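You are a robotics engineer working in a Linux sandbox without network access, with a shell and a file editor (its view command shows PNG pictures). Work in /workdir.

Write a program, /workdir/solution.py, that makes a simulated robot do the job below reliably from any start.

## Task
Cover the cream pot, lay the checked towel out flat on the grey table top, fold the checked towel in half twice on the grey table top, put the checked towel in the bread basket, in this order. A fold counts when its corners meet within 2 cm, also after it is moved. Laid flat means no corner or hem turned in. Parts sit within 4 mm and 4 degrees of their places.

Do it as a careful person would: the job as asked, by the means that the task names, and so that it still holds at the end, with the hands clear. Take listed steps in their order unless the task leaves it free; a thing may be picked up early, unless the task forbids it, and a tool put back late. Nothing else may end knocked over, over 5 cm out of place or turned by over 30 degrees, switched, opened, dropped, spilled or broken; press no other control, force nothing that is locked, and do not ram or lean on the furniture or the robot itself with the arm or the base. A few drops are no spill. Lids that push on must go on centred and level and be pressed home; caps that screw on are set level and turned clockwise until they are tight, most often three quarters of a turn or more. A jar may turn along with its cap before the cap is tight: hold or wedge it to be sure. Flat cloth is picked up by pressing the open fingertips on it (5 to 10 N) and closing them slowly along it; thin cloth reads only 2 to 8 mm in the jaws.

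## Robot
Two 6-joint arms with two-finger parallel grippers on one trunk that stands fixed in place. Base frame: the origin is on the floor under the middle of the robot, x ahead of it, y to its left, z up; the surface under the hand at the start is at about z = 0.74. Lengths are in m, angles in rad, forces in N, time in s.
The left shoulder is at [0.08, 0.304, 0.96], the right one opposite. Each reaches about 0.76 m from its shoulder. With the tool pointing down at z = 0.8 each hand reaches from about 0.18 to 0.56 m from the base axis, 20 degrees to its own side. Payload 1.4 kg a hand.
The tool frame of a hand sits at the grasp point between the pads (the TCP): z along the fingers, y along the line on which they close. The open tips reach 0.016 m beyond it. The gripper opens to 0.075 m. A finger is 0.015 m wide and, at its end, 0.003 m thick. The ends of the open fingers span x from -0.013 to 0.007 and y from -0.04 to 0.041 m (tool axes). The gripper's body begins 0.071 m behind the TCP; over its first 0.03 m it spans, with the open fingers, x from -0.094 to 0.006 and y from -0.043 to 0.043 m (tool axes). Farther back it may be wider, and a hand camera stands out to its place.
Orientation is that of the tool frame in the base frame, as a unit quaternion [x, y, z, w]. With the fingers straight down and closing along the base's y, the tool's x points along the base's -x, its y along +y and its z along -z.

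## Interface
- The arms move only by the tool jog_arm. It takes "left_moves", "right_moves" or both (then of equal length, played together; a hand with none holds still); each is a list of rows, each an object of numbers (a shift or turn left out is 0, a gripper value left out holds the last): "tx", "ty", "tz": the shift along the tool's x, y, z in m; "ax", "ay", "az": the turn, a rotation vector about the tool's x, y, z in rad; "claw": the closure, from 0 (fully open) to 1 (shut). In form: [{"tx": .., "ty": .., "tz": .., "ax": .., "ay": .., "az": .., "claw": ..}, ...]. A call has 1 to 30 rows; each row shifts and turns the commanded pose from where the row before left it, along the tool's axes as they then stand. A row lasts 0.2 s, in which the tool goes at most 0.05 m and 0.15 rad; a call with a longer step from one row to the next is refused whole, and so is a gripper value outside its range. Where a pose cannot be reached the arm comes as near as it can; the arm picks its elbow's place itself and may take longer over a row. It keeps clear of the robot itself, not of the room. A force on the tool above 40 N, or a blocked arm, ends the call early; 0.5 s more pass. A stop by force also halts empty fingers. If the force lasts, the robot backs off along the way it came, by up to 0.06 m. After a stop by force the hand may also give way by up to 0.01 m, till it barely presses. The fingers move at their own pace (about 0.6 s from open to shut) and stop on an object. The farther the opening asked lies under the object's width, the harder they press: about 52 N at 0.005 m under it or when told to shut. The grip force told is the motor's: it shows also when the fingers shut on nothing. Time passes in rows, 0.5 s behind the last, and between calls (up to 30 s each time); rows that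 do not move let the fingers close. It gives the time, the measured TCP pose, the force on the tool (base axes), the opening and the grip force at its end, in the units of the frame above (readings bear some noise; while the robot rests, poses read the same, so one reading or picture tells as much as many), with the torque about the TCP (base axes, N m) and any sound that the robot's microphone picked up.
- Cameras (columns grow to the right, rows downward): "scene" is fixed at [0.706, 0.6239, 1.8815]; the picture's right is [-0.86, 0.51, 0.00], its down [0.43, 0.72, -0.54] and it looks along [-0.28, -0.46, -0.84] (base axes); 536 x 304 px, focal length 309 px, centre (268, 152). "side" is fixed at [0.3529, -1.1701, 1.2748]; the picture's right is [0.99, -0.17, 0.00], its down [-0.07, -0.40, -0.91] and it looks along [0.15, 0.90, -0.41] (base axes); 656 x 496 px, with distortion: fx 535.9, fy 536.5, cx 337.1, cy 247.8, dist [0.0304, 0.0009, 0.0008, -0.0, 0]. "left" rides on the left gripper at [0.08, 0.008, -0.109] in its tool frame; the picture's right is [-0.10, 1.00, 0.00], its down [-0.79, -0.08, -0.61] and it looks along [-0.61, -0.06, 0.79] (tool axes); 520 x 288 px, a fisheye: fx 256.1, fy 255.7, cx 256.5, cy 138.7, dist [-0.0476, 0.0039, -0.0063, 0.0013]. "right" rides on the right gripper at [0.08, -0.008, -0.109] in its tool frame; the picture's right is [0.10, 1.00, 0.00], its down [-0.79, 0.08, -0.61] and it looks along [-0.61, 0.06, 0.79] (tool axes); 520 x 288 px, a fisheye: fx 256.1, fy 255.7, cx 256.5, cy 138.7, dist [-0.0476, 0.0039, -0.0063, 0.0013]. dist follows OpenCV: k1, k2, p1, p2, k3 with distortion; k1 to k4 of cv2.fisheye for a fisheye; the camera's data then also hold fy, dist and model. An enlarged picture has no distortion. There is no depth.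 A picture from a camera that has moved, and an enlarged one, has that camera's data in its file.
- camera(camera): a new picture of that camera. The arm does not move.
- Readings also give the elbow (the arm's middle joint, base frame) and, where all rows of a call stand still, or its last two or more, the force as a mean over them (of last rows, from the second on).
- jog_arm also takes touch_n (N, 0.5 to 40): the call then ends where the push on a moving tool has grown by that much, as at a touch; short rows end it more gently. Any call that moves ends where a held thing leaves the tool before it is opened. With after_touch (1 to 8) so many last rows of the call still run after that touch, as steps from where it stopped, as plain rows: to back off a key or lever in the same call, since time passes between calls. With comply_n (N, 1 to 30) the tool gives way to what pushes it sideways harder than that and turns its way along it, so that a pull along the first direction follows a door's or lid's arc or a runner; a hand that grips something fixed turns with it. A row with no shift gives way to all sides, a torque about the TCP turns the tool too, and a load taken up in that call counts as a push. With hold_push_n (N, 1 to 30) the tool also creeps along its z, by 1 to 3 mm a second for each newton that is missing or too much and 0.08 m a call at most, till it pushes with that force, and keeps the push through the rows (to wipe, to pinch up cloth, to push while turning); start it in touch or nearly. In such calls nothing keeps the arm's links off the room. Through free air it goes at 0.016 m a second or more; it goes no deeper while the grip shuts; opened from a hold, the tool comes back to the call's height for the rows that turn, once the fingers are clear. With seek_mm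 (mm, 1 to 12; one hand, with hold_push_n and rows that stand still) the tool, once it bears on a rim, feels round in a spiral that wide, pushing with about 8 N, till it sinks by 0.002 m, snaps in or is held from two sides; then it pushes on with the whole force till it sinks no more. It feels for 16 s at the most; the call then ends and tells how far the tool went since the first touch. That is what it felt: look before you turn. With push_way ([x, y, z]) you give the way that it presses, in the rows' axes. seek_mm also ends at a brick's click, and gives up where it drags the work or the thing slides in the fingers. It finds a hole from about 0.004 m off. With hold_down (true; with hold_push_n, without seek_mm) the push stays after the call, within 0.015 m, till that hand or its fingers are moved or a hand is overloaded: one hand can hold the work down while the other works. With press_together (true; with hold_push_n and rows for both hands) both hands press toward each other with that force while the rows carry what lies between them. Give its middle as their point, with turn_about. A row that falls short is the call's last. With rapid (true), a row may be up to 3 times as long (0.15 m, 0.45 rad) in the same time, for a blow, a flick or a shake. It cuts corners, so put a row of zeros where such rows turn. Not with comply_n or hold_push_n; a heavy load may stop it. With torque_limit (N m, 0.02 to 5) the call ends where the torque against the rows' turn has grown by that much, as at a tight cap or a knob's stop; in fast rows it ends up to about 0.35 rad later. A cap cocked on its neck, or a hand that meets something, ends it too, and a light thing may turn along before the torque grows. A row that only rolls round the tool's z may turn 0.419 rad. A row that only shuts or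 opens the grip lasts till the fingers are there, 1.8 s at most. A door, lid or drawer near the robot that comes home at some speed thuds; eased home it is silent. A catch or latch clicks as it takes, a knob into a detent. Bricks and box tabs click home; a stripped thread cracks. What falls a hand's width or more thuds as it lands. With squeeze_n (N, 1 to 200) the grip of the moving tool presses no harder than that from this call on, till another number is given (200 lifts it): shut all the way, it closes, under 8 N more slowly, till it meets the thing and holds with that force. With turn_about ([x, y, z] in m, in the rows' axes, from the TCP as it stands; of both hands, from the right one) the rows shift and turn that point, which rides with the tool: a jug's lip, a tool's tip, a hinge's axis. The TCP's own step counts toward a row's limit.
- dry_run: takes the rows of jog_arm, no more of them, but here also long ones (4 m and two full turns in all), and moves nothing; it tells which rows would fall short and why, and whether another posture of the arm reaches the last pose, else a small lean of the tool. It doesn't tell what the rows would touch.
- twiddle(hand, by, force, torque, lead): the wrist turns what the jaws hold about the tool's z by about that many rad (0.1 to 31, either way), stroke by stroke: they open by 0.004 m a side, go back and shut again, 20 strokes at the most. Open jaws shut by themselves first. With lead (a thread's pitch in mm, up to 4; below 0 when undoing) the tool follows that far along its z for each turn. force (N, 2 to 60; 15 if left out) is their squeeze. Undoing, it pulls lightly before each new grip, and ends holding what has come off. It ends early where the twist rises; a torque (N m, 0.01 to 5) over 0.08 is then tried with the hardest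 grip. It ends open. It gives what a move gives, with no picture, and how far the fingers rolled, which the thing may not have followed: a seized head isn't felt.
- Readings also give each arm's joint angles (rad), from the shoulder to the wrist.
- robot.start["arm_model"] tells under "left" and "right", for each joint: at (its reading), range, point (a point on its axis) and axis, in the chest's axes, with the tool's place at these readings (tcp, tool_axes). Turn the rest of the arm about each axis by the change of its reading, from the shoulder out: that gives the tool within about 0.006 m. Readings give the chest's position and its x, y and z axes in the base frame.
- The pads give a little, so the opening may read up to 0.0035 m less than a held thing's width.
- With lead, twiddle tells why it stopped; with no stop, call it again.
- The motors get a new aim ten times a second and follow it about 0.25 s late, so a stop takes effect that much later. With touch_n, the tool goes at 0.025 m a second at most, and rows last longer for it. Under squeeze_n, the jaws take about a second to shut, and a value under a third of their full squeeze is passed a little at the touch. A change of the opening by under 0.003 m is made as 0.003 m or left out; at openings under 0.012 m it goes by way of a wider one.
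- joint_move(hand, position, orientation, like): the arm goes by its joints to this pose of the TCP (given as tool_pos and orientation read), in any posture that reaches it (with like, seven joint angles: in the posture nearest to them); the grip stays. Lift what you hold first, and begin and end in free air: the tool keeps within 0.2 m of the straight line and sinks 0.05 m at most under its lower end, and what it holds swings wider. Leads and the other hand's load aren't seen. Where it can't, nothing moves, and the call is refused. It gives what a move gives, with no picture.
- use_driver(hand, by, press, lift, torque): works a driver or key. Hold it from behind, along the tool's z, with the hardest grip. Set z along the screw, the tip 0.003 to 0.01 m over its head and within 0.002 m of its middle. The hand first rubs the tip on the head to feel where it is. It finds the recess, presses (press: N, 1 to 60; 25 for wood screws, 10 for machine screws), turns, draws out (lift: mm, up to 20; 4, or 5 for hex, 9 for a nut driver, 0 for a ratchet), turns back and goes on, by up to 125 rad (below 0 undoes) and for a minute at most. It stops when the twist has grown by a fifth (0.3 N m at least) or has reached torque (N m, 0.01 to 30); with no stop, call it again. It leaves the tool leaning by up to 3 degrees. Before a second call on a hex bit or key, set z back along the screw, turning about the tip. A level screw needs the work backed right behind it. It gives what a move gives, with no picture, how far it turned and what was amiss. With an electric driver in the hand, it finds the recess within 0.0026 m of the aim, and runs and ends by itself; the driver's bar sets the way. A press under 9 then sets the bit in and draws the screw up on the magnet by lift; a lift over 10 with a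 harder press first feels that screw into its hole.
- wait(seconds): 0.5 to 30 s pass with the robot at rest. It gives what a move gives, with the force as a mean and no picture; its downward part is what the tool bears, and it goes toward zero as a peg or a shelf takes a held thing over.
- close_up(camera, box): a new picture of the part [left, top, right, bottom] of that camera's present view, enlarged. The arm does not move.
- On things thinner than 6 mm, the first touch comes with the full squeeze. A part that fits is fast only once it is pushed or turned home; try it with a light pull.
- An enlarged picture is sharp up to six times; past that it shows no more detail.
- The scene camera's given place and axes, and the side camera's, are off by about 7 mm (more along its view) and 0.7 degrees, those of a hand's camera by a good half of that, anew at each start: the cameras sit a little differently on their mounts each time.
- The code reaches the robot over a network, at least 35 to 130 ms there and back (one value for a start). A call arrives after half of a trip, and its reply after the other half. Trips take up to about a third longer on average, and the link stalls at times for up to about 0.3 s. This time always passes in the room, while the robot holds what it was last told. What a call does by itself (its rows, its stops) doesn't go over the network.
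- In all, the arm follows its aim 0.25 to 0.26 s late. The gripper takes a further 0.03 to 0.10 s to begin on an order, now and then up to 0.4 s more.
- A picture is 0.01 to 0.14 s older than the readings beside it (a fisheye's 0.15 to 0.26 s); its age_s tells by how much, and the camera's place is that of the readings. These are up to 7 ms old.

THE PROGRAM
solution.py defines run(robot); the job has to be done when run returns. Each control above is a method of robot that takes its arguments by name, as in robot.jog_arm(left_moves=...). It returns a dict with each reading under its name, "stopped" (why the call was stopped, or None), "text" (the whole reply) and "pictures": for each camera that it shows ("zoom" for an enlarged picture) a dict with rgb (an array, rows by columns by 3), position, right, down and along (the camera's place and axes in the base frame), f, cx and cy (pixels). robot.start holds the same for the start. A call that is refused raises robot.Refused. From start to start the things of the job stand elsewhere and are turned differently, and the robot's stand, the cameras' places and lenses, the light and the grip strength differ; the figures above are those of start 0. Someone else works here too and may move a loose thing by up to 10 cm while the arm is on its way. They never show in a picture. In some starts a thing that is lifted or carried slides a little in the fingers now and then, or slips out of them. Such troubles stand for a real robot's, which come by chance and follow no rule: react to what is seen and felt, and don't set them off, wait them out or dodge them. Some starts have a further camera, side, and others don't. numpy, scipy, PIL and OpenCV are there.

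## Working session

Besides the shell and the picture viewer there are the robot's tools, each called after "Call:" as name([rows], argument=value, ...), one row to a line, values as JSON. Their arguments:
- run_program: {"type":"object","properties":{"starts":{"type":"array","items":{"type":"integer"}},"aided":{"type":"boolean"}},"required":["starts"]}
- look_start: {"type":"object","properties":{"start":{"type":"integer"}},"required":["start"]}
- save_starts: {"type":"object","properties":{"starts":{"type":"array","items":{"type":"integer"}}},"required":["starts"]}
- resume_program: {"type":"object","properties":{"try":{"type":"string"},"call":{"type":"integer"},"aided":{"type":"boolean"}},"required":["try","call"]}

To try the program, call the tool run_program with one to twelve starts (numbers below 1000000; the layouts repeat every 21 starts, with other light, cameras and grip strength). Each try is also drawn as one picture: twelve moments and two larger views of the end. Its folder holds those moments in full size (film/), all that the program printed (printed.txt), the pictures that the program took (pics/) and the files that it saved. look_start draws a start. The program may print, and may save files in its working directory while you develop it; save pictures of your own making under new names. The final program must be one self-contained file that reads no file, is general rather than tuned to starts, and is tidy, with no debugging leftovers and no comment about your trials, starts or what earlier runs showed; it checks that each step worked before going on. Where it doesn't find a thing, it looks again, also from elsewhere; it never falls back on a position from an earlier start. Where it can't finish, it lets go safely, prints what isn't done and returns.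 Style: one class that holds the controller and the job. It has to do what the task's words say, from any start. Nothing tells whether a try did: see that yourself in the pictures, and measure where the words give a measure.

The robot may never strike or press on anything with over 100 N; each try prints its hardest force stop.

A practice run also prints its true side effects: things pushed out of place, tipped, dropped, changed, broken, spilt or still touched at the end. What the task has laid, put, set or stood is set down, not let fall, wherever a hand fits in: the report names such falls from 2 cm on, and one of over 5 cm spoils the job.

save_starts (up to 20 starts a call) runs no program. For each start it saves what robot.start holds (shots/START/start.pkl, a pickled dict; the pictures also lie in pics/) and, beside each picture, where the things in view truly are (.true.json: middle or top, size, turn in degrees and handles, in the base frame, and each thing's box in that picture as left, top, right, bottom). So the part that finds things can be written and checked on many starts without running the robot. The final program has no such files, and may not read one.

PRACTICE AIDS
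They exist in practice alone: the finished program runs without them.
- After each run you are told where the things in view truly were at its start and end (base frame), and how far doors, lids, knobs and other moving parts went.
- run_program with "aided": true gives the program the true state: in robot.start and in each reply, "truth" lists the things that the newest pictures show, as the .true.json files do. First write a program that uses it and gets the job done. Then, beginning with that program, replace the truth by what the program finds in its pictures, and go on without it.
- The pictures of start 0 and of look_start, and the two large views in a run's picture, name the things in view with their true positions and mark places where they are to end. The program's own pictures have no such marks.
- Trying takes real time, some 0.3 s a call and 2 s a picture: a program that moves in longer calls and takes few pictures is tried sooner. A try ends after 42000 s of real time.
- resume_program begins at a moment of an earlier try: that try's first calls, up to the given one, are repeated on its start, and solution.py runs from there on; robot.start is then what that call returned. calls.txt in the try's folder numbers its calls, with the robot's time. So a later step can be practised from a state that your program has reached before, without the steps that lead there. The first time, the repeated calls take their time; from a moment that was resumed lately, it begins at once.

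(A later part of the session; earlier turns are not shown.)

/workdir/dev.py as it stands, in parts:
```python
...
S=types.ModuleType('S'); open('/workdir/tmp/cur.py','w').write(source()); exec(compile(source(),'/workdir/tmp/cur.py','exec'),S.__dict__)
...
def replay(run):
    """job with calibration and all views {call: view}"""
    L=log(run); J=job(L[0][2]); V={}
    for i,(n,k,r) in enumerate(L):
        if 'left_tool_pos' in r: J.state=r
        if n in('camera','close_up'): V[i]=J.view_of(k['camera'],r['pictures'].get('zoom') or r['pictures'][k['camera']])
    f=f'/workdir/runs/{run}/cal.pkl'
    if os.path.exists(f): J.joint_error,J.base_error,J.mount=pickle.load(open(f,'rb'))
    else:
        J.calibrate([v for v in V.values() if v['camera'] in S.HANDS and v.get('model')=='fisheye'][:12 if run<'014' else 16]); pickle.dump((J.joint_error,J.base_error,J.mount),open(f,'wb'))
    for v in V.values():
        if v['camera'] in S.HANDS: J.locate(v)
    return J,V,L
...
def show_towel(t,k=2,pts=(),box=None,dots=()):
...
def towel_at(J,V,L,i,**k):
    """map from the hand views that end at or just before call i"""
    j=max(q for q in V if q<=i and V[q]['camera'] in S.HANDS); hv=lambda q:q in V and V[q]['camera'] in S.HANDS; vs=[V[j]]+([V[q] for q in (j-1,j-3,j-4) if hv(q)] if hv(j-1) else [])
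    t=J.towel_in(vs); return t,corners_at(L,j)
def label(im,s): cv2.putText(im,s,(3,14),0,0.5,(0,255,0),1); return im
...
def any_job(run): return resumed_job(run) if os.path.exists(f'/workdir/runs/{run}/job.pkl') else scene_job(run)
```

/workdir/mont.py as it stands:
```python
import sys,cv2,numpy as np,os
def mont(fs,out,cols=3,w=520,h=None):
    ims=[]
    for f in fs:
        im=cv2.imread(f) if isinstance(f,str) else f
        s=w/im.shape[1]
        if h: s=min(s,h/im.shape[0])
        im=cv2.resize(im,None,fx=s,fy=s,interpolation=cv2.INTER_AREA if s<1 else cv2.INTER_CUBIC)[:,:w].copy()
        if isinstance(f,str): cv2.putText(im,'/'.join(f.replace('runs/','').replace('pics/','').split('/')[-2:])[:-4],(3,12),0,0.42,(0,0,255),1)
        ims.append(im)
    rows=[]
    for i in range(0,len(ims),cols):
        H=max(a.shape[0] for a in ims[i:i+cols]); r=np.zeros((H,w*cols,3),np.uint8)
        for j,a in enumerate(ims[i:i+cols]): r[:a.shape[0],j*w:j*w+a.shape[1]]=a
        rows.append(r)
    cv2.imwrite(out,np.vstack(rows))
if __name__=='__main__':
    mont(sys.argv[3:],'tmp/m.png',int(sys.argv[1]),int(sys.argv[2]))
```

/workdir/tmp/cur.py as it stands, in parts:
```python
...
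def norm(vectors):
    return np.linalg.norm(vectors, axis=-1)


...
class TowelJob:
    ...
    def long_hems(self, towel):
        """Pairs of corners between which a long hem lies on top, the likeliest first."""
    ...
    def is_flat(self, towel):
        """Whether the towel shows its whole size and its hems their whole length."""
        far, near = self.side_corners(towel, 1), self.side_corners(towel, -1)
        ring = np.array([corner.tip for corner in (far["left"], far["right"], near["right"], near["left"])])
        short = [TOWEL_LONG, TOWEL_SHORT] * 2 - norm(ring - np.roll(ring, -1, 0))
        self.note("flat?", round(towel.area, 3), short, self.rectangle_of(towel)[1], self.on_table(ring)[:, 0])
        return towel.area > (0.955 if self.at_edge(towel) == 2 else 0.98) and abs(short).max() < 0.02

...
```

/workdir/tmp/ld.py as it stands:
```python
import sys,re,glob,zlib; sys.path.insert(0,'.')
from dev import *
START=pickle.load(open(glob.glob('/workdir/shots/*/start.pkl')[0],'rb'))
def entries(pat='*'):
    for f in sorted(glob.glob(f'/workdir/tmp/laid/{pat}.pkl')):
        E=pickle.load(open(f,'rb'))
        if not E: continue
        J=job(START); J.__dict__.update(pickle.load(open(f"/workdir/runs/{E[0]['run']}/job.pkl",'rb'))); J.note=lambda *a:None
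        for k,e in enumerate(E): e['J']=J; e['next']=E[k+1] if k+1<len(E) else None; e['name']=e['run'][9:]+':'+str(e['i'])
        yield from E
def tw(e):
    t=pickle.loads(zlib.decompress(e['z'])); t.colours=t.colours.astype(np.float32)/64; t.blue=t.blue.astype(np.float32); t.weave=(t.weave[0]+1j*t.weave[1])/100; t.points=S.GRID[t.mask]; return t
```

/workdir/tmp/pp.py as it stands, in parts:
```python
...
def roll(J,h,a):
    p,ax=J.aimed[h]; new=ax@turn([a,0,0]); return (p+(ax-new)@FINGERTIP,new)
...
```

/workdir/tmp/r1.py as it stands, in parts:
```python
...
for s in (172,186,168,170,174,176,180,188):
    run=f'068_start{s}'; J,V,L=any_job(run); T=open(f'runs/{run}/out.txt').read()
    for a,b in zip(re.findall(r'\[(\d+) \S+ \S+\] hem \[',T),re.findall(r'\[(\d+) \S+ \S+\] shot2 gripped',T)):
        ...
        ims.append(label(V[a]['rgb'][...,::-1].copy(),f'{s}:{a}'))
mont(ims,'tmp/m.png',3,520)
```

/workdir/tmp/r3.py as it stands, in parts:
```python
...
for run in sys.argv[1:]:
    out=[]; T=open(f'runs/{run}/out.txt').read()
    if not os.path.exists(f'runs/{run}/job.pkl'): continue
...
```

```bash
cd /workdir && export OMP_NUM_THREADS=1 && cat > tmp/r4.py <<'E'
exec(open('/workdir/tmp/ld.py').read())
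rows=[]
for e in entries():
    if e['last']!='toward' or e['area']<0.55: continue
    t=tw(e); J=e['J']; H=[h for h in J.long_hems(t) if h.far][:1]
    if not H: print(e['name'],round(e['area'],2),'no far hem'); continue
    h=H[0]; l,r=h.corners['left'],h.corners['right']; nx=e['next']
    print(e['name'].ljust(8),round(e['area'],2),'pale' if h.pale else 'dark','clean' if h.clean else '     ','score %.2f'%h.score,'lik %.2f %.2f'%(l.likeness,r.likeness),'len %.3f'%S.norm(l.tip-r.tip),'->',nx and (nx['last'],round(nx['area'],2)), ('z',((e['C'][:,2]-.74)*1000).round()) if len(e['C']) else '')
E
python3 tmp/r4.py
```

```text
128:257  0.78 pale clean score 1.00 lik 0.81 0.75 len 0.481 -> ('away', np.float64(0.98)) ('z', array([1., 2., 4., 1.]))
130:250  0.71 dark clean score 0.59 lik 0.47 0.61 len 0.454 -> ('away', np.float64(0.98)) ('z', array([19.,  1.,  6.,  3.]))
131:141  0.71 dark clean score 0.86 lik 0.43 0.78 len 0.477 -> ('away', np.float64(1.02)) ('z', array([2., 1., 1., 1.]))
133:256  0.76 pale clean score 0.87 lik 0.78 0.60 len 0.475 -> ('away', np.float64(1.05)) ('z', array([1., 1., 3., 3.]))
138:230  0.71 pale clean score 0.70 lik 0.56 0.81 len 0.462 -> ('away', np.float64(0.98)) ('z', array([ 1.,  1.,  1., 12.]))
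138:289  0.73 dark       score 0.93 lik 0.82 0.06 len 0.463 -> ('toward', np.float64(0.73)) ('z', array([ 7.,  3., 10.,  1.]))
138:318  0.73 pale clean score 1.05 lik 0.79 0.79 len 0.478 -> ('away', np.float64(1.02)) ('z', array([ 1.,  1., 19.,  3.]))
141:143  0.7 dark clean score 1.02 lik 0.75 0.83 len 0.470 -> ('away', np.float64(0.98)) ('z', array([15., 12.,  1.,  3.]))
142:144  0.72 dark clean score 0.96 lik 0.69 0.83 len 0.474 -> ('away', np.float64(1.04)) ('z', array([48., 14.,  6.,  1.]))
143:258  0.68 pale clean score 0.67 lik 0.44 0.43 len 0.456 -> ('away', np.float64(0.91)) ('z', array([ 4., 12.,  1., 24.]))
143:318  0.79 dark       score 0.95 lik 0.29 0.62 len 0.476 -> ('away', np.float64(1.01)) ('z', array([19.,  8.,  1.,  6.]))
145:348  0.75 pale       score 0.70 lik -0.49 0.68 len 0.446 -> ('toward', np.float64(0.47)) ('z', array([11., 28., 23., 10.]))
146:144  0.81 dark clean score 0.99 lik 0.72 0.86 len 0.483 -> ('slide', np.float64(0.75)) ('z', array([1., 7., 4., 1.]))
147:166  0.62 dark clean score 0.48 lik 0.55 0.74 len 0.458 -> ('toward', np.float64(0.76)) ('z', array([1., 7., 1., 3.]))
147:204  0.76 pale clean score 1.01 lik 0.61 0.73 len 0.476 -> ('away', np.float64(0.94)) ('z', array([1., 1., 2., 9.]))
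147:467  0.66 dark clean score 0.70 lik 0.77 0.79 len 0.476 -> ('toward', np.float64(0.74)) ('z', array([1., 1., 2., 2.]))
147:497  0.74 pale clean score 1.03 lik 0.83 0.76 len 0.474 -> ('away', np.float64(0.94)) ('z', array([ 4.,  1., 10.,  5.]))
148:197  0.67 dark clean score 0.91 lik 0.55 0.78 len 0.469 -> ('toward', np.float64(0.74)) ('z', array([ 1., 19.,  1.,  1.]))
148:227  0.74 pale clean score 1.11 lik 0.76 0.79 len 0.472 -> ('trouble', np.float64(0.24)) ('z', array([ 1.,  6.,  1., 19.]))
148:456 0.57 no far hem
153:350  0.78 pale       score 0.53 lik 0.30 0.55 len 0.433 -> ('toward', np.float64(0.67)) ('z', array([12., 14., 16., 10.]))
153:379  0.67 pale clean score 0.83 lik 0.46 0.69 len 0.464 -> ('away', np.float64(1.0)) ('z', array([ 4., 13., 13., 23.]))
153:438  0.75 pale clean score 0.90 lik 0.48 0.68 len 0.463 -> ('away', np.float64(1.0)) ('z', array([ 6., 18., 20., 15.]))
155:192  0.73 pale clean score 0.86 lik 0.40 0.53 len 0.468 -> ('away', np.float64(1.01)) ('z', array([4., 1., 3., 1.]))
155:465  0.72 pale clean score 0.72 lik 0.41 0.47 len 0.455 -> ('away', np.float64(0.97)) ('z', array([ 6.,  3.,  2., 32.]))
156:302  0.78 dark       score 0.96 lik 0.11 0.86 len 0.478 -> ('toward', np.float64(0.67)) ('z', array([1., 1., 9., 1.]))
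156:332  0.67 dark       score 0.90 lik 0.83 -0.34 len 0.461 -> ('toward', np.float64(0.79)) ('z', array([ 3., 18.,  6., 13.]))
156:363  0.79 dark clean score 0.98 lik 0.52 0.76 len 0.470 -> ('slide', np.float64(0.71)) ('z', array([ 1., 10., 11., 16.]))
157:144  0.75 dark clean score 0.69 lik 0.73 0.71 len 0.461 -> ('toward', np.float64(0.77)) ('z', array([9., 1., 1., 1.]))
157:181  0.77 pale clean score 0.99 lik 0.73 0.56 len 0.476 -> ('away', np.float64(1.03)) ('z', array([ 1.,  6., 16.,  3.]))
158:140  0.73 dark clean score 0.88 lik 0.85 0.83 len 0.480 -> ('toward', np.float64(0.8)) ('z', array([17.,  1.,  5.,  1.]))
158:171  0.8 pale clean score 0.94 lik 0.79 0.69 len 0.462 -> ('away', np.float64(1.0)) ('z', array([1., 1., 5., 9.]))
160:142  0.75 dark clean score 0.94 lik 0.81 0.76 len 0.475 -> ('toward', np.float64(0.69)) ('z', array([1., 1., 9., 1.]))
160:172  0.69 pale clean score 0.62 lik 0.81 0.65 len 0.467 -> ('away', np.float64(0.97)) ('z', array([1., 3., 7., 1.]))
160:456  0.8 dark clean score 0.98 lik 0.78 0.75 len 0.472 -> ('toward', np.float64(0.83)) ('z', array([1., 1., 8., 1.]))
160:487  0.83 pale clean score 1.08 lik 0.85 0.79 len 0.472 -> ('slide', np.float64(0.66)) ('z', array([ 1.,  4., 14.,  6.]))
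161:224  0.72 pale       score 0.00 lik 0.00 0.00 len 0.475 -> ('toward', np.float64(0.3)) ('z', array([ 2., 35.,  1.,  5.]))
161:427 0.58 no far hem
165:140  0.67 dark       score 0.77 lik 0.05 0.68 len 0.469 -> ('toward', np.float64(0.81)) ('z', array([1., 1., 5., 1.]))
165:170  0.81 pale clean score 0.92 lik 0.72 0.34 len 0.476 -> ('slide', np.float64(0.66)) ('z', array([1., 1., 6., 2.]))
165:247  0.62 pale clean score 0.80 lik 0.74 0.30 len 0.471 -> ('away', np.float64(0.85)) ('z', array([1., 1., 3., 2.]))
165:508  0.79 dark       score 0.82 lik -0.28 0.67 len 0.460 -> ('toward', np.float64(0.73)) ('z', array([6., 6., 5., 1.]))
165:545  0.73 pale clean score 0.94 lik 0.76 0.43 len 0.476 -> None ('z', array([1., 1., 9., 3.]))
166:140  0.73 dark clean score 0.63 lik 0.77 0.84 len 0.459 -> ('toward', np.float64(0.71)) ('z', array([2., 1., 1., 1.]))
166:169  0.71 pale clean score 1.07 lik 0.79 0.81 len 0.471 -> ('away', np.float64(1.03)) ('z', array([ 1.,  5.,  7., 13.]))
168:137 0.59 no far hem
168:219 0.61 no far hem
168:445  0.8 pale clean score 0.41 lik 0.64 0.60 len 0.455 -> ('toward', np.float64(0.77)) 
168:474  0.77 dark clean score 0.98 lik 0.80 0.55 len 0.464 -> ('toward', np.float64(0.72)) 
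168:503  0.72 pale       score 0.88 lik 0.70 -0.41 len 0.469 -> ('toward', np.float64(0.59)) 
168:532  0.59 dark clean score 0.59 lik 0.53 0.81 len 0.462 -> ('toward', np.float64(0.69)) 
168:561  0.69 pale       score 0.71 lik 0.75 0.18 len 0.454 -> ('away', np.float64(0.9)) 
169:663  0.77 dark       score 0.76 lik -0.13 0.39 len 0.454 -> ('toward', np.float64(0.72)) 
169:693  0.72 pale       score 0.90 lik 0.75 -0.17 len 0.469 -> ('toward', np.float64(0.85)) 
169:723  0.85 dark       score 0.67 lik 0.82 -0.45 len 0.472 -> None 
170:136  0.77 pale clean score 1.03 lik 0.68 0.82 len 0.473 -> ('trouble', np.float64(0.73)) 
170:187  0.7 pale clean score 0.97 lik 0.67 0.81 len 0.472 -> ('away', np.float64(1.0)) 
172:138  0.6 dark       score 0.64 lik -0.35 0.82 len 0.403 -> ('toward', np.float64(0.74)) 
172:167  0.74 pale clean score 1.02 lik 0.69 0.67 len 0.473 -> ('away', np.float64(1.01)) 
172:418  0.73 pale clean score 1.02 lik 0.67 0.77 len 0.473 -> ('away', np.float64(0.97)) 
172:593  0.73 pale clean score 0.89 lik 0.45 0.75 len 0.460 -> ('away', np.float64(0.92)) 
172:681  0.74 pale clean score 0.91 lik 0.60 0.41 len 0.448 -> ('toward', np.float64(0.56)) 
172:709  0.56 pale       score 0.95 lik 0.55 0.20 len 0.468 -> ('toward', np.float64(0.75)) 
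172:737  0.75 dark       score 0.87 lik -0.03 0.70 len 0.468 -> ('toward', np.float64(0.77)) 
172:766  0.77 pale clean score 1.01 lik 0.56 0.74 len 0.464 -> ('away', np.float64(0.91)) 
174:186  0.73 pale       score 0.57 lik -0.72 0.80 len 0.458 -> ('toward', np.float64(0.74)) 
174:216  0.74 dark clean score 1.04 lik 0.77 0.82 len 0.467 -> ('toward', np.float64(0.78)) 
174:244  0.78 pale       score 0.85 lik -0.46 0.63 len 0.469 -> ('slide', np.float64(0.66)) 
174:285  0.77 dark clean score 0.98 lik 0.72 0.62 len 0.477 -> ('toward', np.float64(0.78)) 
174:315  0.78 pale       score 0.97 lik 0.26 0.79 len 0.470 -> ('slide', np.float64(0.75)) 
174:392  0.84 pale       score 0.91 lik 0.19 0.68 len 0.468 -> ('slide', np.float64(0.77)) 
176:244  0.77 pale clean score 0.99 lik 0.79 0.54 len 0.470 -> ('away', np.float64(1.02)) 
180:137  0.75 dark clean score 1.03 lik 0.77 0.86 len 0.483 -> ('trouble', np.float64(0.37)) 
180:393  0.8 pale clean score 0.97 lik 0.47 0.38 len 0.476 -> ('slide', np.float64(0.7)) 
180:514  0.73 pale clean score 0.96 lik 0.54 0.46 len 0.471 -> ('away', np.float64(0.98)) 
182:258  0.78 dark clean score 0.75 lik 0.63 0.38 len 0.477 -> ('toward', np.float64(0.78)) 
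182:288  0.78 pale clean score 0.92 lik 0.80 0.75 len 0.473 -> None 
183:137  0.57 dark clean score 1.03 lik 0.59 0.83 len 0.469 -> ('toward', np.float64(0.74)) 
183:165  0.74 pale clean score 0.95 lik 0.78 0.39 len 0.462 -> ('away', np.float64(0.86)) 
183:438  0.65 pale clean score 1.03 lik 0.78 0.66 len 0.470 -> ('away', np.float64(0.87)) 
183:601  0.7 dark clean score 1.07 lik 0.80 0.80 len 0.471 -> ('toward', np.float64(0.77)) 
183:636  0.77 pale clean score 1.02 lik 0.82 0.74 len 0.466 -> ('away', np.float64(0.87)) 
185:396  0.65 pale clean score 0.99 lik 0.61 0.66 len 0.466 -> ('away', np.float64(0.99)) 
186:139  0.59 dark       score 0.42 lik 0.83 0.39 len 0.396 -> ('toward', np.float64(0.64)) 
186:168  0.64 pale clean score 1.01 lik 0.80 0.75 len 0.465 -> ('away', np.float64(0.93)) 
186:432 0.7 no far hem
186:488  0.72 dark clean score 1.05 lik 0.72 0.68 len 0.468 -> ('toward', np.float64(0.73)) 
186:517  0.73 pale       score 0.86 lik 0.27 0.26 len 0.462 -> ('toward', np.float64(0.76)) 
186:545  0.76 dark       score 0.79 lik -0.44 0.77 len 0.461 -> ('toward', np.float64(0.79)) 
186:574  0.79 pale       score 0.73 lik 0.58 -0.77 len 0.472 -> ('toward', np.float64(0.75)) 
186:603 0.75 no far hem
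186:695  0.67 dark clean score 0.59 lik 0.78 0.52 len 0.447 -> ('away', np.float64(0.87)) 
188:153  0.73 dark       score 0.65 lik -0.82 0.43 len 0.469 -> ('toward', np.float64(0.73)) 
188:182  0.73 dark clean score 1.02 lik 0.63 0.82 len 0.472 -> ('toward', np.float64(0.72)) 
188:212  0.72 pale       score 0.75 lik -0.89 0.67 len 0.477 -> ('toward', np.float64(0.76)) 
188:241  0.76 dark clean score 1.02 lik 0.54 0.72 len 0.463 -> ('toward', np.float64(0.71)) 
188:270  0.71 pale       score 0.71 lik -0.93 0.65 len 0.475 -> ('toward', np.float64(0.76)) 
188:298  0.76 dark clean score 1.07 lik 0.76 0.76 len 0.468 -> ('away', np.float64(0.99)) 
```

```bash
cd /workdir && export OMP_NUM_THREADS=1 && cat > tmp/r5.py <<'E'
exec(open('/workdir/tmp/ld.py').read())
for e in entries():
    if e['area']<0.85: continue
    t=tw(e); J=e['J']; got=[]; J.note=lambda *a:got.append(a); f=J.is_flat(t); a=got[0]; C=e['C']; nx=e['next']
    print(e['name'].ljust(8),e['last'][:5].ljust(5),'%.3f'%e['area'],'FLAT' if f else '    ','short',(a[2]*1000).round().astype(int),'off',(a[3]*1000).round().astype(int),'x',(a[4]*1000).round().astype(int),'|',*((e['open'],(S.norm(C-np.roll(C,1,0))*1000).round().astype(int),((C[:,2]-.74)*1000).round().astype(int)) if len(C) else ()))
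E
python3 tmp/r5.py
```

```text
128:287  away  0.982      short [11  6 -8 24] off [20 13  4 24] x [ -14   15 -309 -320] | 0.94 [320 462 302 476] [1 1 5 2]
128:299  slide 1.020 FLAT short [ 2 -4 -2  0] off [16 15  2  9] x [  -4   17 -317 -334] | 0.96 [332 465 327 470] [1 1 6 1]
130:280  away  0.976      short [20 -6 -2 25] off [ 5 10 13 32] x [  -1   -4 -340 -305] | 0.95 [329 472 311 451] [ 1  1 17 12]
130:292  slide 0.993      short [ 5 -6  6 24] off [30  8  8  7] x [ -33   -4 -340 -339] | 0.99 [331 463 331 467] [ 1 -6 13 12]
130:304  slide 1.017 FLAT short [ 6 -6  4  8] off [15  4 11  6] x [ -15   -4 -340 -337] | 1.0 [325 470 333 468] [ 1  1 12 12]
131:172  away  1.020 FLAT short [14 -6 -8 12] off [28  9  8 16] x [   3   13 -323 -315] | 0.96 [333 474 317 460] [4 1 1 1]
133:287  away  1.053 FLAT short [ -5   1 -15   0] off [13 13  9  9] x [  -9   11 -317 -339] | 0.99 [327 471 328 474] [2 2 6 3]
138:259  away  0.982      short [12 21  8 -3] off [38  2 15 12] x [   9  -10 -318 -323] | 0.93 [298 460 333 460] [10  1  2 14]
138:349  away  1.022 FLAT short [4 3 4 1] off [24  3 16 14] x [   7    2 -324 -321] | 0.97 [314 464 329 467] [ 9  1  4 16]
141:172  away  0.983 FLAT short [ 9 -2  4 20] off [26  5  5  9] x [  -9    0 -332 -320] | 0.94 [325 472 288 463] [4 1 1 4]
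142:173  away  1.043 FLAT short [-1 -3 -1  3] off [14 10 10  8] x [ -15   15 -317 -341] | 0.99 [327 475 331 468] [8 2 6 2]
143:289  away  0.908      short [16 12 66 38] off [69 23 13  6] x [   2   -9 -328 -288] | 0.87 [312 447 233 441] [19 10  4 15]
143:348  away  1.014 FLAT short [12 -4 -6 20] off [ 6 15 10 32] x [   6   -7 -341 -305] | 0.95 [328 473 307 455] [1 7 1 1]
146:168  slide 1.045 FLAT short [-2 -6 -4 -4] off [11  7  8  7] x [  -5    5 -331 -339] | 0.99 [334 476 334 466] [1 1 1 1]
147:234  away  0.942      short [22 22 -5 26] off [25  7 46  6] x [  -6  -12 -319 -305] | 0.9 [304 447 303 472] [ 1  1  4 11]
147:246  slide 0.947      short [-8 13 34 28] off [20 15 30 21] x [ -38  -22 -339 -340] | 0.94 [333 474 328 435] [ 1  1  1 11]
147:258  slide 0.960      short [-6  7 24 24] off [12  9 25 20] x [ -34  -18 -341 -340] | 0.94 [331 473 331 441] [ 1  1  1 11]
147:270  slide 0.871      short [ -9  30 -10  72] off [33  2  3 11] x [ -82  -41 -340 -340] | 0.94 [335 473 299 473] [  1   1 -49   2]
147:282  slide 0.967      short [ -2   6 -10  30] off [ 2  6 13 13] x [ -36  -17 -341 -336] | 0.99 [332 468 337 477] [1 1 1 9]
147:335  slide 0.949      short [10  0  0 18] off [ 4  7 20  2] x [ -28  -10 -340 -340] | 0.94 [333 457 331 465] [ 7  1  2 10]
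147:347  slide 0.906      short [-6  4 24 61] off [44 23  4 18] x [ -72  -14 -340 -339] | 0.93 [332 474 328 436] [ 6  1 -4 10]
147:359  slide 0.976      short [-2  0 -4 22] off [12  6  8 12] x [ -32  -11 -340 -340] | 0.98 [332 471 334 470] [ 6  1  2 10]
147:389  away  0.979      short [ 4 36 -5  6] off [41  5 11  9] x [ -10   -4 -298 -334] | 0.93 [290 465 327 473] [1 1 1 8]
147:401  slide 0.907      short [-9 45 -6 23] off [15 11  5  2] x [ -33  -56 -340 -340] | 0.95 [296 475 331 472] [ 1  1  1 10]
147:413  slide 0.954      short [ 2  4 -6 24] off [ 3  7 19  3] x [ -33  -16 -342 -340] | 0.98 [332 463 333 471] [ 1  1  1 10]
147:437  slide 0.959      short [ 2  8 -8 22] off [ 4  8 10  8] x [ -32  -18 -340 -340] | 1.0 [333 465 336 477] [2 1 1 9]
147:525  away  0.941      short [-1 53 -4  5] off [53  7  9  5] x [  -8  -26 -303 -332] | 0.9 [273 468 328 473] [1 1 2 2]
147:537  slide 0.902      short [-9 66 -3  0] off [71  2  3  7] x [  -1  -82 -341 -326] | 0.92 [282 474 332 476] [1 1 2 3]
153:410  away  1.005      short [24 -6 19 -1] off [18  4 22 23] x [  16   -1 -337 -314] | 0.95 [325 451 313 456] [10 17 22 13]
153:467  away  1.004 FLAT short [14  5 20 10] off [23  2 20 23] x [   4   -7 -331 -316] | 0.94 [318 459 299 455] [11 17 22 14]
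155:222  away  1.006 FLAT short [ 0 14 -4  2] off [24  9  3 13] x [   2   -9 -325 -326] | 0.95 [312 469 327 469] [ 7  1 10  3]
155:495  away  0.968      short [ 0 -4 -6 38] off [ 4  7  4 41] x [  -6   -5 -339 -298] | 0.91 [286 470 330 468] [10  3  5  1]
155:507  slide 1.002      short [ 1 -2  0 22] off [24  8  5 10] x [ -32   -3 -335 -340] | 0.98 [330 475 330 466] [  7   3   4 -12]
155:519  slide 1.021 FLAT short [-6 -2 -6  6] off [13  3 11  4] x [ -16   -9 -341 -340] | 0.98 [334 474 326 469] [ 7  2  5 -2]
156:387  slide 1.059 FLAT short [ 4 -4 -4 -8] off [16  9 11  8] x [   2    5 -329 -336] | 1.0 [333 459 333 468] [ 1 10  1  1]
157:212  away  1.031 FLAT short [ -4  -2 -10   6] off [12  8 11  7] x [ -10    1 -331 -334] | 0.98 [330 466 327 473] [ 4  1  1 11]
158:202  away  1.001 FLAT short [ 13   8 -11   2] off [23  7 18 20] x [  14  -11 -333 -312] | 0.95 [319 455 327 475] [1 2 2 2]
160:201  away  0.966      short [ 2 36  0  4] off [39  7  6 11] x [   5  -13 -307 -321] | 0.92 [286 467 323 472] [1 1 1 9]
160:213  slide 1.004      short [-8 23 -2  1] off [28  5  4  9] x [   7  -35 -341 -321] | 0.99 [334 474 328 475] [ 1  1  1 -1]
160:225  slide 1.027 FLAT short [-8 -1 -4  2] off [13  2  7 11] x [   5  -11 -341 -323] | 0.98 [333 473 328 474] [1 1 1 8]
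160:511  slide 1.018 FLAT short [-8 -6  2  6] off [11  5  3  4] x [ -13   -5 -341 -337] | 0.99 [332 474 333 473] [ 1  5  2 12]
165:288  slide 0.863      short [-5 22 10 70] off [ 8  5 49  9] x [ -79  -34 -342 -339] | 0.91 [334 475 270 458] [1 6 1 7]
165:300  slide 0.955      short [-6 19  4 20] off [14  5  7  4] x [ -29  -30 -340 -339] | 0.98 [334 474 329 464] [1 7 3 8]
165:324  slide 0.943      short [-4 22 -4 28] off [6 3 9 5] x [ -37  -30 -338 -339] | 1.0 [332 472 334 471] [1 7 4 8]
165:354  away  0.872      short [-1 57  2 45] off [33  9 19 13] x [ -21  -36 -308 -305] | 0.83 [266 473 280 471] [4 1 4 8]
165:378  slide 0.944      short [-2 20  0 24] off [10  4 10  3] x [ -32  -29 -340 -339] | 0.99 [332 469 332 470] [4 1 5 8]
165:402  slide 0.944      short [-4 26 -4 26] off [7 5 8 4] x [ -32  -35 -340 -337] | 1.0 [332 472 335 472] [1 1 5 7]
165:431  away  0.935      short [ 9 40  2 23] off [17 16 15 10] x [ -18  -36 -326 -325] | 0.88 [281 464 302 471] [8 1 4 8]
165:443  slide 0.892      short [ 3 44 16 37] off [22 15 13  4] x [ -45  -56 -340 -337] | 0.92 [326 469 321 445] [  6   1   4 -16]
165:455  slide 0.945      short [-4 22  2 28] off [ 9 12  4  8] x [ -37  -29 -338 -339] | 0.97 [329 472 329 465] [3 1 5 9]
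165:479  slide 0.947      short [-4 24 -2 26] off [6 6 7 4] x [ -35  -34 -340 -339] | 1.0 [330 470 336 472] [2 1 4 9]
166:199  away  1.031 FLAT short [ 2 -2 -2  0] off [12 10  6  7] x [  -9    5 -327 -339] | 0.99 [328 464 330 476] [ 1 10  6  1]
168:590  away  0.903      short [ 8 48 -7 32] off [29 18 13 20] x [ -10  -42 -324 -306] |
168:602  slide 0.878      short [-2 79 22  7] off [52 23  3 21] x [ -16  -92 -341 -338] |
168:614  slide 1.006 FLAT short [-2  8 -6  6] off [6 4 8 5] x [ -16  -16 -338 -340] |
169:723  towar 0.851      short [ 0 70 36 56] off [42 15 29  9] x [ -33  -35 -295 -302] |
170:217  away  1.003 FLAT short [12  4 -2 10] off [14  8 22  3] x [ -20    0 -326 -340] |
172:196  away  1.014 FLAT short [ 4  6 18  2] off [22  7  6 32] x [  13    2 -322 -315] |
172:447  away  0.972      short [14 20  2 11] off [32  5 16 18] x [   3  -10 -320 -315] |
172:459  slide 0.997 FLAT short [-4  5 10  2] off [18  4  6  2] x [ -11  -18 -342 -339] |
172:623  away  0.922      short [16 10 49 42] off [55  8 16 10] x [  -7    0 -320 -293] |
172:652  away  0.896      short [12 -2 69 32] off [60 10  2 13] x [  -5   12 -320 -299] |
172:796  away  0.906      short [ 2 36 14 46] off [43 33 12 15] x [ -23  -10 -304 -307] |
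174:351  slide 0.908      short [ -4 -14   8  79] off [75 14  5 21] x [ -94    9 -331 -340] |
174:363  slide 0.881      short [-4  1  5 74] off [13  6 15 64] x [  16    7 -321 -240] |
174:432  away  0.927      short [14  2 15 68] off [11  3 11 58] x [  -8  -11 -339 -270] |
174:444  slide 0.967      short [-2 -8  6 60] off [19  4  9 68] x [   8   11 -327 -262] |
174:456  slide 0.994 FLAT short [ -2 -10   4  18] off [14  4 23 13] x [  -6   13 -327 -318] |
176:273  away  1.021 FLAT short [ 8  2 -6  4] off [19 18 12  3] x [   0    9 -319 -326] |
180:484  away  0.986      short [42  4 -2  6] off [17 18 40  7] x [   1   16 -306 -323] |
180:543  away  0.980      short [18  4 -4 16] off [22 10 15  8] x [  -3   -4 -330 -317] |
183:193  away  0.857      short [ 5 66  5 36] off [20 57  2  9] x [ -13   -7 -271 -307] |
183:217  slide 1.034 FLAT short [ -2 -10   8   7] off [23  9  3  6] x [   5    4 -336 -318] |
183:467  away  0.866      short [18 48  9 20] off [ 5 26  7  7] x [   2  -15 -297 -307] |
183:479  slide 0.900      short [ 2 34 22 28] off [14 20 14  3] x [ -17  -42 -337 -319] |
183:491  slide 0.975      short [-5 -2 14 17] off [19 10  3  6] x [  -7    0 -332 -320] |
183:532  slide 0.854      short [ 6 48 20 44] off [21  2  6 20] x [ -34  -53 -334 -320] |
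183:544  slide 0.955      short [ 0 32  8  9] off [17 34  9  6] x [   2    1 -297 -319] |
183:572  away  0.900      short [10 46  1 12] off [ 9 41  3  6] x [  -5   -7 -291 -323] |
183:665  away  0.868      short [18 58 29 14] off [ 8 56  3 12] x [  -5   -5 -276 -321] |
183:718  slide 0.979      short [ 0 18 23  2] off [17 32  4  6] x [   6   -3 -314 -323] |
183:758  troub 0.955      short [22 12 17 -8] off [ 5 29  3 14] x [   9    4 -314 -328] |
183:798  troub 0.945      short [19 16 16 -2] off [ 6 28  2 14] x [   4    6 -308 -328] |
185:425  away  0.986 FLAT short [10  1 -2 14] off [21  8 12  5] x [  -2   20 -307 -318] |
186:197  away  0.926      short [12 49 -2  1] off [46  5 16  2] x [ -12  -36 -317 -339] |
186:209  slide 0.957      short [-3 34 -2  1] off [37  4 13  2] x [ -10  -22 -317 -339] |
186:221  slide 0.941      short [ -4  49   2 -10] off [60  5  7  7] x [  -1  -61 -339 -338] |
186:233  slide 0.999 FLAT short [-1  8  4  3] off [21  5 13  4] x [  -9  -20 -340 -336] |
186:403  troub 0.947      short [ 6  5 13 60] off [23  8 57 21] x [  24  -27 -341 -238] |
186:724  away  0.869      short [29 62  6 40] off [30 20 22 16] x [ -12  -35 -304 -301] |
186:736  slide 0.862      short [-2 87 20 18] off [54 27  9  5] x [ -28  -89 -328 -339] |
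186:748  slide 0.983 FLAT short [ 0 13  8 18] off [15  6 16  4] x [ -26  -16 -333 -338] |
188:328  away  0.991      short [14  0 23 32] off [ 7 11 18 34] x [ -19   -8 -338 -317] |
188:340  slide 1.041      short [10  0  1 26] off [15 10 13 37] x [   3    4 -325 -301] |
188:352  slide 1.042 FLAT short [ 0  2  0 20] off [28 13 11  9] x [ -12    2 -325 -321] |
```

```bash
cd /workdir && export OMP_NUM_THREADS=1 && cat > tmp/r6.py <<'E'
"""r6.py RUN_START from to: maps of the tail / apex / corner looks with the corner then taken"""
import sys,re; sys.path.insert(0,'.')
from dev import *
ims=[]; cols=int(sys.argv[1])
for a in sys.argv[2:]:
    s,lo,hi=a.split(':'); run=f'068_start{s}' if '_' not in s else s; J,V,L=any_job(run); T=open(f'runs/{run}/out.txt').read().split('\n')
    for k,l in enumerate(T):
        m=re.match(r'\[(\d+) (\d+)s \S+\] (shot tail|shot apex|laid)',l)
        if not m or not int(lo)<=int(m[1])<=int(hi): continue
        i=int(m[1]); rest='\n'.join(T[k+1:k+9]); c=re.search(r'corner (\w+) \[\s*(\S+)\s+(\S+?)\s*\] (\S+)',rest); st=re.search(r'stretched (\S+)',rest); p=re.search(r"pinched \{'\w+': ([\d.]+)",rest)
        try: t,C=towel_at(J,V,L,i)
        except RuntimeError: continue
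        J.state=[r for n,kk,r in L[:i+1] if 'left_tool_pos' in r][-1]
        im=show_towel(t,pts=C,dots=[[float(c[2]),float(c[3])]] if c else [])
        im=label(im,f'{s[-3:]}:{i} {m[3][-4:]} {c and c[1][0]} lik {c and c[4]} w {p and p[1]} s {st and st[1]}'); cv2.putText(im,f'{s[-3:]}:{i} w {p and p[1]} s {st and st[1]}',(3,im.shape[0]-10),0,1.0,(0,255,0),2); ims.append(im)
mont(ims,'tmp/m.png',cols,1560//cols)
E
python3 tmp/r6.py 5 185:60:170 185:280:400 169:160:420
```

```text
(no output)
```

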